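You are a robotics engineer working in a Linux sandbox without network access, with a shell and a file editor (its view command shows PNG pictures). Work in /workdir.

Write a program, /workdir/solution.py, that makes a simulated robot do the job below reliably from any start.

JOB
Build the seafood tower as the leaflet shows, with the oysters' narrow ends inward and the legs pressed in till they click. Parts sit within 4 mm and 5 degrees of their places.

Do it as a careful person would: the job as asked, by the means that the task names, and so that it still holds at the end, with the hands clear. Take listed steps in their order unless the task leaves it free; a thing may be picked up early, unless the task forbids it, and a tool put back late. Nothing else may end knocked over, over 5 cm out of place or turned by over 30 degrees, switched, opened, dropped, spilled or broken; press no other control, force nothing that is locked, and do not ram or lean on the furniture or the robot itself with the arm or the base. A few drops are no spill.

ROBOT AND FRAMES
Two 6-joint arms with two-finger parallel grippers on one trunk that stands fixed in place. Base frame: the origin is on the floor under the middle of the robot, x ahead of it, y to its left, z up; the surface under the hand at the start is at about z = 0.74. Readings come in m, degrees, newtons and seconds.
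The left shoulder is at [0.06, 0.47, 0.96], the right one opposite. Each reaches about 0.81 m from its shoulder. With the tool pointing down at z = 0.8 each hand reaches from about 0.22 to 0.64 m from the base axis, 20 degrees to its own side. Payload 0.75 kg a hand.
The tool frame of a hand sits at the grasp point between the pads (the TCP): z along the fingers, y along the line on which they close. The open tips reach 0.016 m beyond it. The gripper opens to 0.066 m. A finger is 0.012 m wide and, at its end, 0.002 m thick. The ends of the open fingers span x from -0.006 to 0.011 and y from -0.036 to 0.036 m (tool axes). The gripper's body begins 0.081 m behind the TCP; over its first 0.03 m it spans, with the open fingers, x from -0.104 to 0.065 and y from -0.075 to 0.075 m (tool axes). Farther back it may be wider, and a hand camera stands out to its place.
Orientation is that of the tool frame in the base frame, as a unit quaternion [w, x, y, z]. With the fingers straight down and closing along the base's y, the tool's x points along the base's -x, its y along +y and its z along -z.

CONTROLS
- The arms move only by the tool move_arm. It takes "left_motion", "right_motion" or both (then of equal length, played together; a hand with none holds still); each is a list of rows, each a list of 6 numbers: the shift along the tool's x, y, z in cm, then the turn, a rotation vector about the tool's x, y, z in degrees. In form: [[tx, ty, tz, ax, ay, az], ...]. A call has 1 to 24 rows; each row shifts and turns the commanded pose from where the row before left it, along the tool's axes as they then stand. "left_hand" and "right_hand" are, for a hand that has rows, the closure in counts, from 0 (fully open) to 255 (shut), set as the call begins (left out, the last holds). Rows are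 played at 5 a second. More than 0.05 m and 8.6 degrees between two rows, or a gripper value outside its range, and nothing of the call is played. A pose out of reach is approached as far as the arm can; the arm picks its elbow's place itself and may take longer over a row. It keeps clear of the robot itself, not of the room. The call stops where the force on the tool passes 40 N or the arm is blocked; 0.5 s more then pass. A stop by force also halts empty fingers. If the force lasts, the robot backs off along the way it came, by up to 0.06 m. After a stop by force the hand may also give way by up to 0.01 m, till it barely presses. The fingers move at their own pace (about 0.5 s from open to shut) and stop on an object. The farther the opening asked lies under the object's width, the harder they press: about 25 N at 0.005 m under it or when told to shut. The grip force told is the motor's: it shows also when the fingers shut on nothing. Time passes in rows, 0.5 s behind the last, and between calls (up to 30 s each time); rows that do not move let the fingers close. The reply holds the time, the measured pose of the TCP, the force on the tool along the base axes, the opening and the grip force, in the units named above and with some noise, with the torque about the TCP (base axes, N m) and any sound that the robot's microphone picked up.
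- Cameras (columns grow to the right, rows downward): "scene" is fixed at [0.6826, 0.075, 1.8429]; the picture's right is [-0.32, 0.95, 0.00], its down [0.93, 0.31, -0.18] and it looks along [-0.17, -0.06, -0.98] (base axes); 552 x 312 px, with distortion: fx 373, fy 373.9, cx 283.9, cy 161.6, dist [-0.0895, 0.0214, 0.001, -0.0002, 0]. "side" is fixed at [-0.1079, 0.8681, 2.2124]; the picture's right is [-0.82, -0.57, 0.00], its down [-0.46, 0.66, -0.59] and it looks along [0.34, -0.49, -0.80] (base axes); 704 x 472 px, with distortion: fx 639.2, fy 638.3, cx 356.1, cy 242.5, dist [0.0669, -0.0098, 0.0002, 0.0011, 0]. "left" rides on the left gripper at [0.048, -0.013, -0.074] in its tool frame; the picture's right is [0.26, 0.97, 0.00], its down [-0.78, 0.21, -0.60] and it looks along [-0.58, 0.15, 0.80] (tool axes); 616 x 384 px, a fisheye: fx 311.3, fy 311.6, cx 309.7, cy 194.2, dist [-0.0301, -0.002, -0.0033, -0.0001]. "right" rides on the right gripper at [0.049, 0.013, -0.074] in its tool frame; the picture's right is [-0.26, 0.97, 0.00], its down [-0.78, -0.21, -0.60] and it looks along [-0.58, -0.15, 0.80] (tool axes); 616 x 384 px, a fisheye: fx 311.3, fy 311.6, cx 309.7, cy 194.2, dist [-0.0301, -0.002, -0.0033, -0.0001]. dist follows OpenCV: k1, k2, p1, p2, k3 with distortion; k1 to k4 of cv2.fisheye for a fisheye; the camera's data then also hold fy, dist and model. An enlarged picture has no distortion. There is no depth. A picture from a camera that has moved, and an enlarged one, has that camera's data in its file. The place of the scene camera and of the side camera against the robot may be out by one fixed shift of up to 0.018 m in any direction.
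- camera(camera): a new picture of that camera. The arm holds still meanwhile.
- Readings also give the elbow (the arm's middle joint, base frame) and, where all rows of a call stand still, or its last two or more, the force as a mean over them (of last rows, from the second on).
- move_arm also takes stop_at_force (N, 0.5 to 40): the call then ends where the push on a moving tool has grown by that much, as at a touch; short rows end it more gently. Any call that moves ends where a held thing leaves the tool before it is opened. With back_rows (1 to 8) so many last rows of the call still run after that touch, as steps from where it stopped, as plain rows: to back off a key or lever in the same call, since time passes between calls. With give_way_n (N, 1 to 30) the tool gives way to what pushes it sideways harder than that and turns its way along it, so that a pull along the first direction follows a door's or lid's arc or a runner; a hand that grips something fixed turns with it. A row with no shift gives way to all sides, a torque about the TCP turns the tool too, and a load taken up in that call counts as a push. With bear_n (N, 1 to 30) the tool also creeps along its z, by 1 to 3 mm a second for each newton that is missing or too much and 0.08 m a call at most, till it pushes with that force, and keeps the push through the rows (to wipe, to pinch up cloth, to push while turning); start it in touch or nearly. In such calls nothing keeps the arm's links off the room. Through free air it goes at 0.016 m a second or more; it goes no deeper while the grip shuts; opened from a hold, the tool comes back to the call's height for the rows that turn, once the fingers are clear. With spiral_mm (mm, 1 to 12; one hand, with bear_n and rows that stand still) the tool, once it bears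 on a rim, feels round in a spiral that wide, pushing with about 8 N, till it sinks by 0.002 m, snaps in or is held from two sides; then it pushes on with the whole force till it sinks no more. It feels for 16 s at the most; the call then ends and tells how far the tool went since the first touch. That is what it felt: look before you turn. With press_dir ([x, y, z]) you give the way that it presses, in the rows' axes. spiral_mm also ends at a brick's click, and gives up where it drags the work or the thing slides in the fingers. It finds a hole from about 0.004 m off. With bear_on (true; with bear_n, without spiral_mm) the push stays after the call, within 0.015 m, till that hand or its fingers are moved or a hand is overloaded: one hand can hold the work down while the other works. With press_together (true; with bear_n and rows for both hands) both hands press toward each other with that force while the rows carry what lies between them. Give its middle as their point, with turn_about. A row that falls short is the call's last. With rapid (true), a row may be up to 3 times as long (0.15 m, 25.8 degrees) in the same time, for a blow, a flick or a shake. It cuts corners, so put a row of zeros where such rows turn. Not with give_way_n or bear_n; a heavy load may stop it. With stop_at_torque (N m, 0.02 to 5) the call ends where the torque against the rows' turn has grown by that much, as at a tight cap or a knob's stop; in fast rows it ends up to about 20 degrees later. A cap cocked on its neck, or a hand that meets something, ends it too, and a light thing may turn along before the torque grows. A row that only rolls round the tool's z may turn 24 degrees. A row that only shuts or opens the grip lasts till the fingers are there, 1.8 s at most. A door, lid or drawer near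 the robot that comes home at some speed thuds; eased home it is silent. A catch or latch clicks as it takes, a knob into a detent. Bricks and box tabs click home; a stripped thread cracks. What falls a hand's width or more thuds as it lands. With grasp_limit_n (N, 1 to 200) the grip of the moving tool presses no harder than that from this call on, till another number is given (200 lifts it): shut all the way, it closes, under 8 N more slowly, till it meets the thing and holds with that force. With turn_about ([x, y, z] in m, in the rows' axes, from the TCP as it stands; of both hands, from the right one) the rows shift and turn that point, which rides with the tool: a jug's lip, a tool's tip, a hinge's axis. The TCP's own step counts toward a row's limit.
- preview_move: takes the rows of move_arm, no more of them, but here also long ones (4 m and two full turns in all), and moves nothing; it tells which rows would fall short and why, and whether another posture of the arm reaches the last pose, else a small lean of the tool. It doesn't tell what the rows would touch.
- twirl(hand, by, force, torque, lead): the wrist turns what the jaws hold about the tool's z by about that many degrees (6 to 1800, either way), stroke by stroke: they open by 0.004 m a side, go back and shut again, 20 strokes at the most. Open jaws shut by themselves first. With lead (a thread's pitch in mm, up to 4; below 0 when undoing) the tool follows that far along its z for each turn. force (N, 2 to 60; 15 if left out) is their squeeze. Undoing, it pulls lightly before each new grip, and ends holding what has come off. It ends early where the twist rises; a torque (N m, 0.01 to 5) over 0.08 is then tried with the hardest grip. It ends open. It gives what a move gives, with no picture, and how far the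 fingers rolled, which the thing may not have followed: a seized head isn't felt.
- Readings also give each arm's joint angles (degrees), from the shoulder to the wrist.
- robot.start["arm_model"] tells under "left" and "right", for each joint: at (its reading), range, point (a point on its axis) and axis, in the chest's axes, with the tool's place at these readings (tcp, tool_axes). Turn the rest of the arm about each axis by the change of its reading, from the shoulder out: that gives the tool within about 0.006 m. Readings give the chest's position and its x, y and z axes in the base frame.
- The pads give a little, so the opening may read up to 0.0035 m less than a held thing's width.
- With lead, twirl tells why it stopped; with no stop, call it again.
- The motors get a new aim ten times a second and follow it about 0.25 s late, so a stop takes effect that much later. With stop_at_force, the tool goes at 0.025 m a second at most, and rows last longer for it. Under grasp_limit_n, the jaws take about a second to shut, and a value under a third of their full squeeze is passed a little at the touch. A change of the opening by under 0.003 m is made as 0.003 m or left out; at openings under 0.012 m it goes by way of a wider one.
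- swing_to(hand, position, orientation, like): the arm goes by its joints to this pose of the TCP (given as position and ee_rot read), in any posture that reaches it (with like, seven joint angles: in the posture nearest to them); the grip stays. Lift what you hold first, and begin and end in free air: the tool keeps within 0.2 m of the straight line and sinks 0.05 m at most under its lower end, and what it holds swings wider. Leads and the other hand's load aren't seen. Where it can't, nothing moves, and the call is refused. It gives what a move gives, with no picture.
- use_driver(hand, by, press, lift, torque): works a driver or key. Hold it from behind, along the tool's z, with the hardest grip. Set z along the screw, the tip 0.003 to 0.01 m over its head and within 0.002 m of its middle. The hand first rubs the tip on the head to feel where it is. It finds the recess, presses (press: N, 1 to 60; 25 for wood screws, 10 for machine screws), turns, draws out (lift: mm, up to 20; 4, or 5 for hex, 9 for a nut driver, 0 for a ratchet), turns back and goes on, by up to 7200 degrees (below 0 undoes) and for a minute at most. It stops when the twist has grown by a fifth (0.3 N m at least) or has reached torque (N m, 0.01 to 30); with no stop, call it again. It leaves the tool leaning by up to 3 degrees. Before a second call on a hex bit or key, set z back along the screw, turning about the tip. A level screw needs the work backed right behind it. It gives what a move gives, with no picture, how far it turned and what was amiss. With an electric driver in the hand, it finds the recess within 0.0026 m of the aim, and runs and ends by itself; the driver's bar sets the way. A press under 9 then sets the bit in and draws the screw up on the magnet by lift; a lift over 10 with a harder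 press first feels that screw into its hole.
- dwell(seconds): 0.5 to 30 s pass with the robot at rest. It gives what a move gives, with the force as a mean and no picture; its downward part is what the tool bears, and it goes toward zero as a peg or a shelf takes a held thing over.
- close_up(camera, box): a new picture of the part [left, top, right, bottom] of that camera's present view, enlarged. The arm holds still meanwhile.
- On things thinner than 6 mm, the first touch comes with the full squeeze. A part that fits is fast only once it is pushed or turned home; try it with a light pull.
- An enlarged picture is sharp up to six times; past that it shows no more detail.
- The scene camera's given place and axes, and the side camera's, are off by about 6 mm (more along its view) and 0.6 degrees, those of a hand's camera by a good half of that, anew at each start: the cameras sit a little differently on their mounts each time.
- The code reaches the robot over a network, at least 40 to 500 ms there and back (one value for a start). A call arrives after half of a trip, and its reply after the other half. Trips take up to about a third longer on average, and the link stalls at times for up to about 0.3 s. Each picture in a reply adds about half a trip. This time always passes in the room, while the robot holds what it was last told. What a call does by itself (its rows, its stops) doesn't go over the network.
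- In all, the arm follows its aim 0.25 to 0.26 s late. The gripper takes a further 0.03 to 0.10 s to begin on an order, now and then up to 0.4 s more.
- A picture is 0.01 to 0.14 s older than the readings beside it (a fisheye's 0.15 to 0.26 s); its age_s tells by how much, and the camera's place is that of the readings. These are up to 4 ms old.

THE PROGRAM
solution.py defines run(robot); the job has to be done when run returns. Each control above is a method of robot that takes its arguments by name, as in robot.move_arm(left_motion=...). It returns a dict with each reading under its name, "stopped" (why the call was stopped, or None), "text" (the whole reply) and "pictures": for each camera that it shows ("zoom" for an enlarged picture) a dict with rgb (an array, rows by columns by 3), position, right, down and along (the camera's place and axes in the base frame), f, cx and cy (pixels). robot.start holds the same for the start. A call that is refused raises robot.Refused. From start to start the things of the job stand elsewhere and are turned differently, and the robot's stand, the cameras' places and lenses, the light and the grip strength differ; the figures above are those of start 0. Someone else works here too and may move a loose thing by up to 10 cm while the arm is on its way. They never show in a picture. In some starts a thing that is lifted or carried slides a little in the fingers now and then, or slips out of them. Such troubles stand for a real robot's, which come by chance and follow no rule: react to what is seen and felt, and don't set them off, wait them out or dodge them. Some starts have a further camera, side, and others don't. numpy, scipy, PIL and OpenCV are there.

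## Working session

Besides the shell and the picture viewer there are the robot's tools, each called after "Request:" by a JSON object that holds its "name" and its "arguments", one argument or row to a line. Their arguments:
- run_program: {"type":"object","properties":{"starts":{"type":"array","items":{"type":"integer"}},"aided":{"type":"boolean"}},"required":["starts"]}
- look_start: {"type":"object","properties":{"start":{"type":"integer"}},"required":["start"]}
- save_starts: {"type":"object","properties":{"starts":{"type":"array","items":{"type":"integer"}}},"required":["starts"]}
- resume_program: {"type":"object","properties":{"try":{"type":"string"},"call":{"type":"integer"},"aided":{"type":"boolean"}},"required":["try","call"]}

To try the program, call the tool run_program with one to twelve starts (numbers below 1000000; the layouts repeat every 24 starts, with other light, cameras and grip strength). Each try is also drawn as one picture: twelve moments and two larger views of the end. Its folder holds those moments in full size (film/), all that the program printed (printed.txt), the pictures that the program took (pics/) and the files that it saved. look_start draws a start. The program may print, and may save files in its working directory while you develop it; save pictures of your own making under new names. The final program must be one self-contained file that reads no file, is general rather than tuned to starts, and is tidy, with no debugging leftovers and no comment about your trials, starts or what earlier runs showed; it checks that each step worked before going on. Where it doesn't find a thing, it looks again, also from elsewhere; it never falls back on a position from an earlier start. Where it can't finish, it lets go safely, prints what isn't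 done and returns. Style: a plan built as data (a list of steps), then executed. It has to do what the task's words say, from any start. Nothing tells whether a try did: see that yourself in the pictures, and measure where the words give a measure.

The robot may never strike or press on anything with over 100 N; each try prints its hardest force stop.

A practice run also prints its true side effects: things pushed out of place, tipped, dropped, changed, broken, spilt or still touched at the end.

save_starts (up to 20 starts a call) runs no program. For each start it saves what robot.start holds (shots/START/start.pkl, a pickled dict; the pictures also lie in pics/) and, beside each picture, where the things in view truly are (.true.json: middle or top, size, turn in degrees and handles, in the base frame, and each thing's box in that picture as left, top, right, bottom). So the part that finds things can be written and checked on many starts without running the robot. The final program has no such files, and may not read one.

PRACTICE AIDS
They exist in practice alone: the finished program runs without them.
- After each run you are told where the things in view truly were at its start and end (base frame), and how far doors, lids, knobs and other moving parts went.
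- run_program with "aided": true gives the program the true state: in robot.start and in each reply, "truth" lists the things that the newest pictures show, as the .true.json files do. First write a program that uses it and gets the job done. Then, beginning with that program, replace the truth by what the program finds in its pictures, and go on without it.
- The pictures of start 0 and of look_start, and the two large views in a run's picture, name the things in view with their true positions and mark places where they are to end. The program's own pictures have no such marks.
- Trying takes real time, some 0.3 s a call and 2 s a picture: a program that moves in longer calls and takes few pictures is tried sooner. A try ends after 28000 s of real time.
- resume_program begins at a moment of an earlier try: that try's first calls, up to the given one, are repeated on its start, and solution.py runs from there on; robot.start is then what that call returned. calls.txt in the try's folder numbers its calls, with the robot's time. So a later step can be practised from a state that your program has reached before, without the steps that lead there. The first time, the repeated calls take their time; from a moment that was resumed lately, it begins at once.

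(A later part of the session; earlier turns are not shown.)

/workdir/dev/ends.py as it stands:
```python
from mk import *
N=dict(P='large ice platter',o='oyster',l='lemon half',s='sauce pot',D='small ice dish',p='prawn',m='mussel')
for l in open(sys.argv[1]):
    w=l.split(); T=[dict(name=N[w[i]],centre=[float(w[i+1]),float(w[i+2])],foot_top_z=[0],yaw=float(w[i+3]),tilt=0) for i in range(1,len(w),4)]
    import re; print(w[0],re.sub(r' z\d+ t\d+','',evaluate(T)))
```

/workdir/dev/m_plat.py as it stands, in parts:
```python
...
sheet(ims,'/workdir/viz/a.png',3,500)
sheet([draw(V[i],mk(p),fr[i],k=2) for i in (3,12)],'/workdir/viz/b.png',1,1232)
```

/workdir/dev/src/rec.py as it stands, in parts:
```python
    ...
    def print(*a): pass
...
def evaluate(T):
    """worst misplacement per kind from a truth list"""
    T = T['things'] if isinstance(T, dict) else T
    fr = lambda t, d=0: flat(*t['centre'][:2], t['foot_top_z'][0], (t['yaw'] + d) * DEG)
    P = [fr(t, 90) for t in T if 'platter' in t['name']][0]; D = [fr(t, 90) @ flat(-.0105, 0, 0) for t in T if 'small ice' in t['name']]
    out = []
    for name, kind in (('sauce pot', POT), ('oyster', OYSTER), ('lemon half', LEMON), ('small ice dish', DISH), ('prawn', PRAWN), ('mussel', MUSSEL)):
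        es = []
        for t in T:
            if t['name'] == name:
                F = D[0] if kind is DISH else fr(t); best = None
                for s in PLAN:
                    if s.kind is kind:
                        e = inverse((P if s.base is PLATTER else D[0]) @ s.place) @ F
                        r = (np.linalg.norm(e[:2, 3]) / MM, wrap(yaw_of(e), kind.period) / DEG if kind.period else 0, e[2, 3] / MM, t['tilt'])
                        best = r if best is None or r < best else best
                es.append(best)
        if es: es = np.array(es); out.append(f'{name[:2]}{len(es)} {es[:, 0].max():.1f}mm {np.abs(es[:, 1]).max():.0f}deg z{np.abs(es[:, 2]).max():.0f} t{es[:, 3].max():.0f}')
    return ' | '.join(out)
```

```bash
cd /workdir/dev; export OMP_NUM_THREADS=1; sed -i 's/flat(-.0105, 0, 0)/flat(-.0118, 0, 0)/' src/rec.py; cat > ends44.txt <<'E'
178 P .376 -.048 -90 o .295 .002 151 o .293 -.095 -151 o .376 -.141 -91 o .376 .048 87 o .459 .001 30 o .459 -.096 -31 l .432 .05 0 l .429 -.144 0 l .263 -.046 0 s .377 -.047 0 D .387 -.048 -90 p .348 -.003 119 m .325 -.046 -179 p .351 -.094 -121 m .402 -.004 59
179 P .448 -.15 -90 o .365 -.102 151 o .366 -.197 -149 o .448 -.246 -92 o .446 -.054 90 o .53 -.102 30 o .53 -.197 -29 l .503 -.052 0 l .504 -.247 0 l .336 -.149 0 s .446 -.151 0 D .46 -.151 -90 p .422 -.106 120 m .473 -.195 -60 p .425 -.197 -120 m .473 -.108 61
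180 P .475 -.041 -92 o .396 .01 148 o .391 -.087 -152 o .474 -.135 -91 o .48 .053 88 o .561 .006 28 o .558 -.09 -32 l .534 .055 0 l .527 -.14 0 l .362 -.037 0 s .475 -.041 0 D .47 -.03 28 p .451 -.085 -121 m .5 -.084 -61 p .527 -.042 -3 m .427 -.038 179
181 P .457 -.107 -176 o .364 -.113 -176 o .417 -.192 -117 o .509 -.185 -55 o .405 -.028 124 o .499 -.021 64 o .55 -.102 3 l .45 .005 0 l .557 -.155 0 l .363 -.168 0 s .457 -.106 0 D .466 -.101 -56 p .409 -.083 154 m .453 -.056 94 p .463 -.159 -86 m .416 -.136 -147
182 P .4 -.059 -89 o .316 -.013 151 o .319 -.108 -149 o .401 -.155 -90 o .397 .037 90 o .481 -.01 31 o .484 -.104 -29 l .455 .041 0 l .456 -.155 0 l .287 -.06 0 s .399 -.06 0 D .412 -.058 -89 p .372 -.015 122 m .427 -.103 -60 p .375 -.107 -119 m .425 -.015 61
183 P .414 -.061 -91 o .332 -.014 149 o .331 -.106 -152 o .413 -.156 -91 o .416 .032 89 o .497 -.016 29 o .495 -.111 -30 l .472 .036 0 l .468 -.16 0 l .302 -.061 0 s .413 -.061 0 D .425 -.061 -91 p .388 -.017 120 m .438 -.018 60 p .386 -.108 -121 m .438 -.104 -61
184 P .417 -.059 -89 o .334 -.013 151 o .336 -.105 -150 o .419 -.153 -90 o .415 .036 91 o .498 -.012 30 o .501 -.104 -31 l .473 .041 0 l .474 -.156 0 l .306 -.061 0 s .417 -.057 0 D .428 -.059 -89 p .39 -.015 121 m .367 -.061 179 p .393 -.105 -120 m .442 -.015 61
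185 P .51 -.043 -91 o .428 .003 149 o .427 -.091 -151 o .509 -.138 -91 o .512 .05 89 o .592 .004 31 o .593 -.091 -32 l .567 .054 0 l .566 -.141 0 l .398 -.043 0 s .511 -.044 0 D .522 -.042 -91 p .484 0 120 m .537 .003 60 p .484 -.088 -121 m .46 -.043 179
186 P .418 -.155 -90 o .334 -.106 150 o .336 -.201 -151 o .418 -.25 -90 o .418 -.058 89 o .501 -.107 30 o .5 -.203 -30 l .475 -.058 0 l .472 -.252 0 l .306 -.152 0 s .418 -.155 0 D .43 -.155 -90 p .394 -.199 -122 m .369 -.155 179 p .472 -.156 -1 m .444 -.11 59
187 P .405 -.049 -91 o .324 0 149 o .324 -.094 -150 o .405 -.143 -91 o .406 .046 89 o .488 -.003 29 o .486 -.098 -32 l .464 .047 0 l .458 -.148 0 l .293 -.047 0 s .405 -.049 0 D .417 -.049 -91 p .379 -.003 120 m .355 -.047 179 p .379 -.094 -120 m .43 -.006 60
188 P .442 -.155 -91 o .36 -.105 149 o .358 -.201 -152 o .44 -.249 -91 o .445 -.059 89 o .524 -.109 29 o .521 -.204 -31 l .5 -.059 0 l .495 -.254 0 l .329 -.152 0 s .442 -.154 0 D .453 -.156 -91 p .413 -.111 120 m .389 -.155 178 p .415 -.2 -122 m .465 -.199 -61
189 P .496 -.051 -92 o .416 -.002 149 o .415 -.095 -151 o .494 -.146 -91 o .502 .043 90 o .578 -.007 27 o .578 -.101 -31 l .554 .044 0 l .549 -.149 0 l .385 -.048 0 s .498 -.051 0 D .507 -.051 -92 p .472 -.005 118 m .445 -.05 178 p .471 -.095 -122 m .524 -.006 60
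E
python ends.py ends44.txt; timeout 400 python ends3.py ends44.txt 044 | cut -d'|' -f2; python - <<'E'
import cv2,glob,numpy as np
ims=[]
for s in range(178,190):
    f=sorted(glob.glob(f'/workdir/runs/044_start{s}/film/*.png'))[-1]; im=cv2.imread(f); h,w=im.shape[:2]
    im=cv2.resize(im[int(.12*h):int(.92*h),int(.12*w):int(.84*w)],(620,390),interpolation=cv2.INTER_CUBIC); cv2.putText(im,str(s),(5,24),0,.8,(0,0,255),2); ims.append(im)
cv2.imwrite('/workdir/viz/b.png',np.vstack([np.hstack(ims[i:i+3]) for i in range(0,12,3)]))
E
cmp /workdir/solution.py final_v2.py && cmp /workdir/solution.py ../runs/044_start189/solution.py && echo same; grep -cE '# dev|truth|open\(|pickle' /workdir/solution.py
```

```text
178 sa1 1.4mm 0deg | oy6 2.8mm 3deg | le3 3.2mm 0deg | sm1 0.8mm 0deg | pr2 1.4mm 1deg | mu2 2.2mm 1deg
179 sa1 2.2mm 0deg | oy6 2.2mm 2deg | le3 1.4mm 0deg | sm1 1.0mm 0deg | pr2 2.3mm 0deg | mu2 1.4mm 1deg
180 sa1 0.0mm 0deg | oy6 3.2mm 1deg | le3 1.1mm 0deg | sm1 0.8mm 0deg | pr2 2.7mm 1deg | mu2 2.5mm 1deg
181 sa1 1.0mm 0deg | oy6 2.4mm 1deg | le3 2.0mm 0deg | sm1 1.0mm 0deg | pr2 2.9mm 0deg | mu2 2.1mm 1deg
182 sa1 1.4mm 0deg | oy6 1.7mm 1deg | le3 2.2mm 0deg | sm1 0.8mm 0deg | pr2 1.7mm 1deg | mu2 1.4mm 1deg
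183 sa1 1.0mm 0deg | oy6 2.0mm 1deg | le3 2.0mm 0deg | sm1 0.8mm 0deg | pr2 2.8mm 1deg | mu2 1.7mm 1deg
184 sa1 2.0mm 0deg | oy6 3.0mm 2deg | le3 2.7mm 0deg | sm1 0.8mm 0deg | pr2 2.6mm 1deg | mu2 2.0mm 2deg
185 sa1 1.4mm 0deg | oy6 3.0mm 2deg | le3 2.0mm 0deg | sm1 1.2mm 0deg | pr2 4.1mm 1deg | mu2 2.2mm 1deg
186 sa1 0.0mm 0deg | oy6 2.3mm 1deg | le3 3.0mm 0deg | sm1 0.2mm 0deg | pr2 3.0mm 2deg | mu2 1.8mm 1deg
187 sa1 0.0mm 0deg | oy6 2.3mm 1deg | le3 1.7mm 0deg | sm1 0.3mm 0deg | pr2 1.2mm 1deg | mu2 1.7mm 1deg
188 sa1 1.0mm 0deg | oy6 2.4mm 1deg | le3 1.7mm 0deg | sm1 1.1mm 0deg | pr2 2.2mm 1deg | mu2 1.7mm 1deg
189 sa1 2.0mm 0deg | oy6 2.9mm 2deg | le3 1.4mm 0deg | sm1 0.9mm 0deg | pr2 3.2mm 0deg | mu2 2.2mm 2deg
 seen  p2.8/1 p0.8/1 p1.2/2 m2.5/0 m0.3/0 m0.9/2
 seen  p1.3/3 p1.5/1 p1.0/2 m1.3/0 m0.9/0 m1.4/1
 seen  p1.8/1 p1.8/2 p1.9/1 m0.2/1 m1.2/0 m1.4/0
 seen  p2.3/3 p1.6/2 p2.7/1 m1.0/0 m0.6/0 m0.8/0
 seen  p0.1/2 p1.8/2 p0.6/1 m1.2/1 m1.2/1 m0.7/0
 seen  p0.1/2 p1.2/1 p1.7/1 m1.3/0 m1.9/1 m0.7/0
 seen  p1.1/1 p1.4/1 p1.2/2 m1.2/0 m0.4/0 m2.0/2
 seen  p0.4/3 p0.7/1 p2.0/2 m0.3/3 m1.4/1 m1.9/0
 seen  p3.2/1 p0.9/1 p0.7/2 m1.2/2 m1.0/0 m0.8/0
 seen  p2.0/3 p1.4/0 p0.7/1 m0.6/1 m2.4/1 m1.1/1
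 seen  p1.8/1 p0.5/1 p1.8/0 m1.4/0 m2.0/0 m1.7/0
 seen  p2.2/0 p2.0/2 p2.1/2 m0.7/2 m2.1/2 m1.7/0
same
0
```

```bash
cd /workdir; cmp solution.py dev/final_v2.py && echo same; wc -l solution.py; python -c "import ast;ast.parse(open('solution.py').read());print('parses')"; grep -nE "open\(|truth|imwrite|np\.save|pickle|\.true\.json" solution.py | head; ls -la viz/b.png
```

```text
same
2084 solution.py
parses
-rw-r--r-- 1 agent agent 3296982 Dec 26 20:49 viz/b.png
```

View /workdir/viz/b.png

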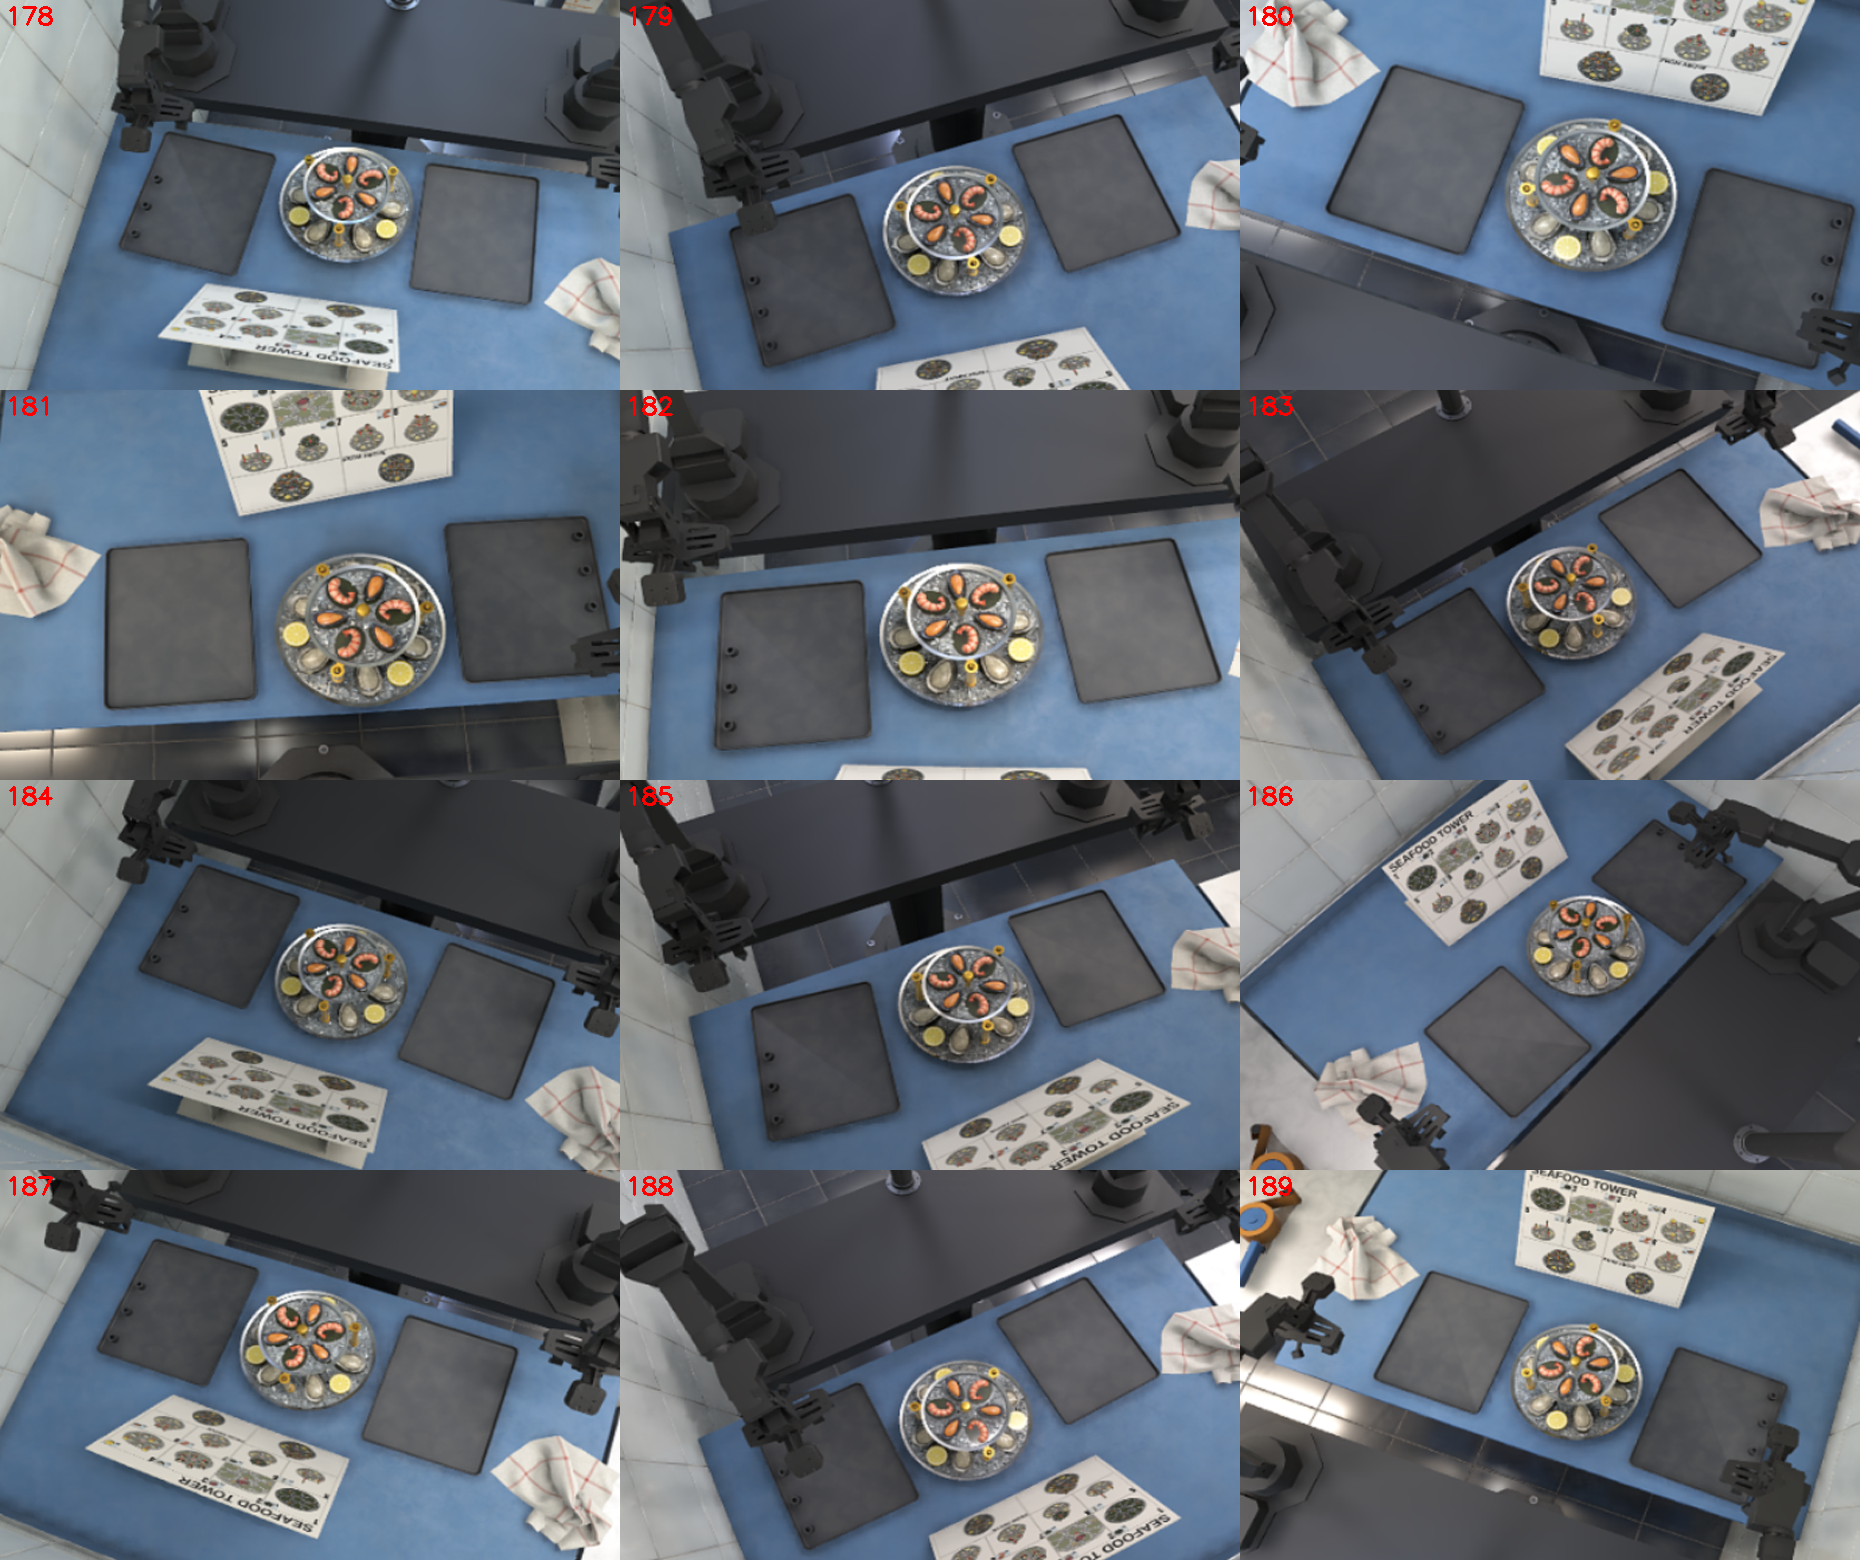

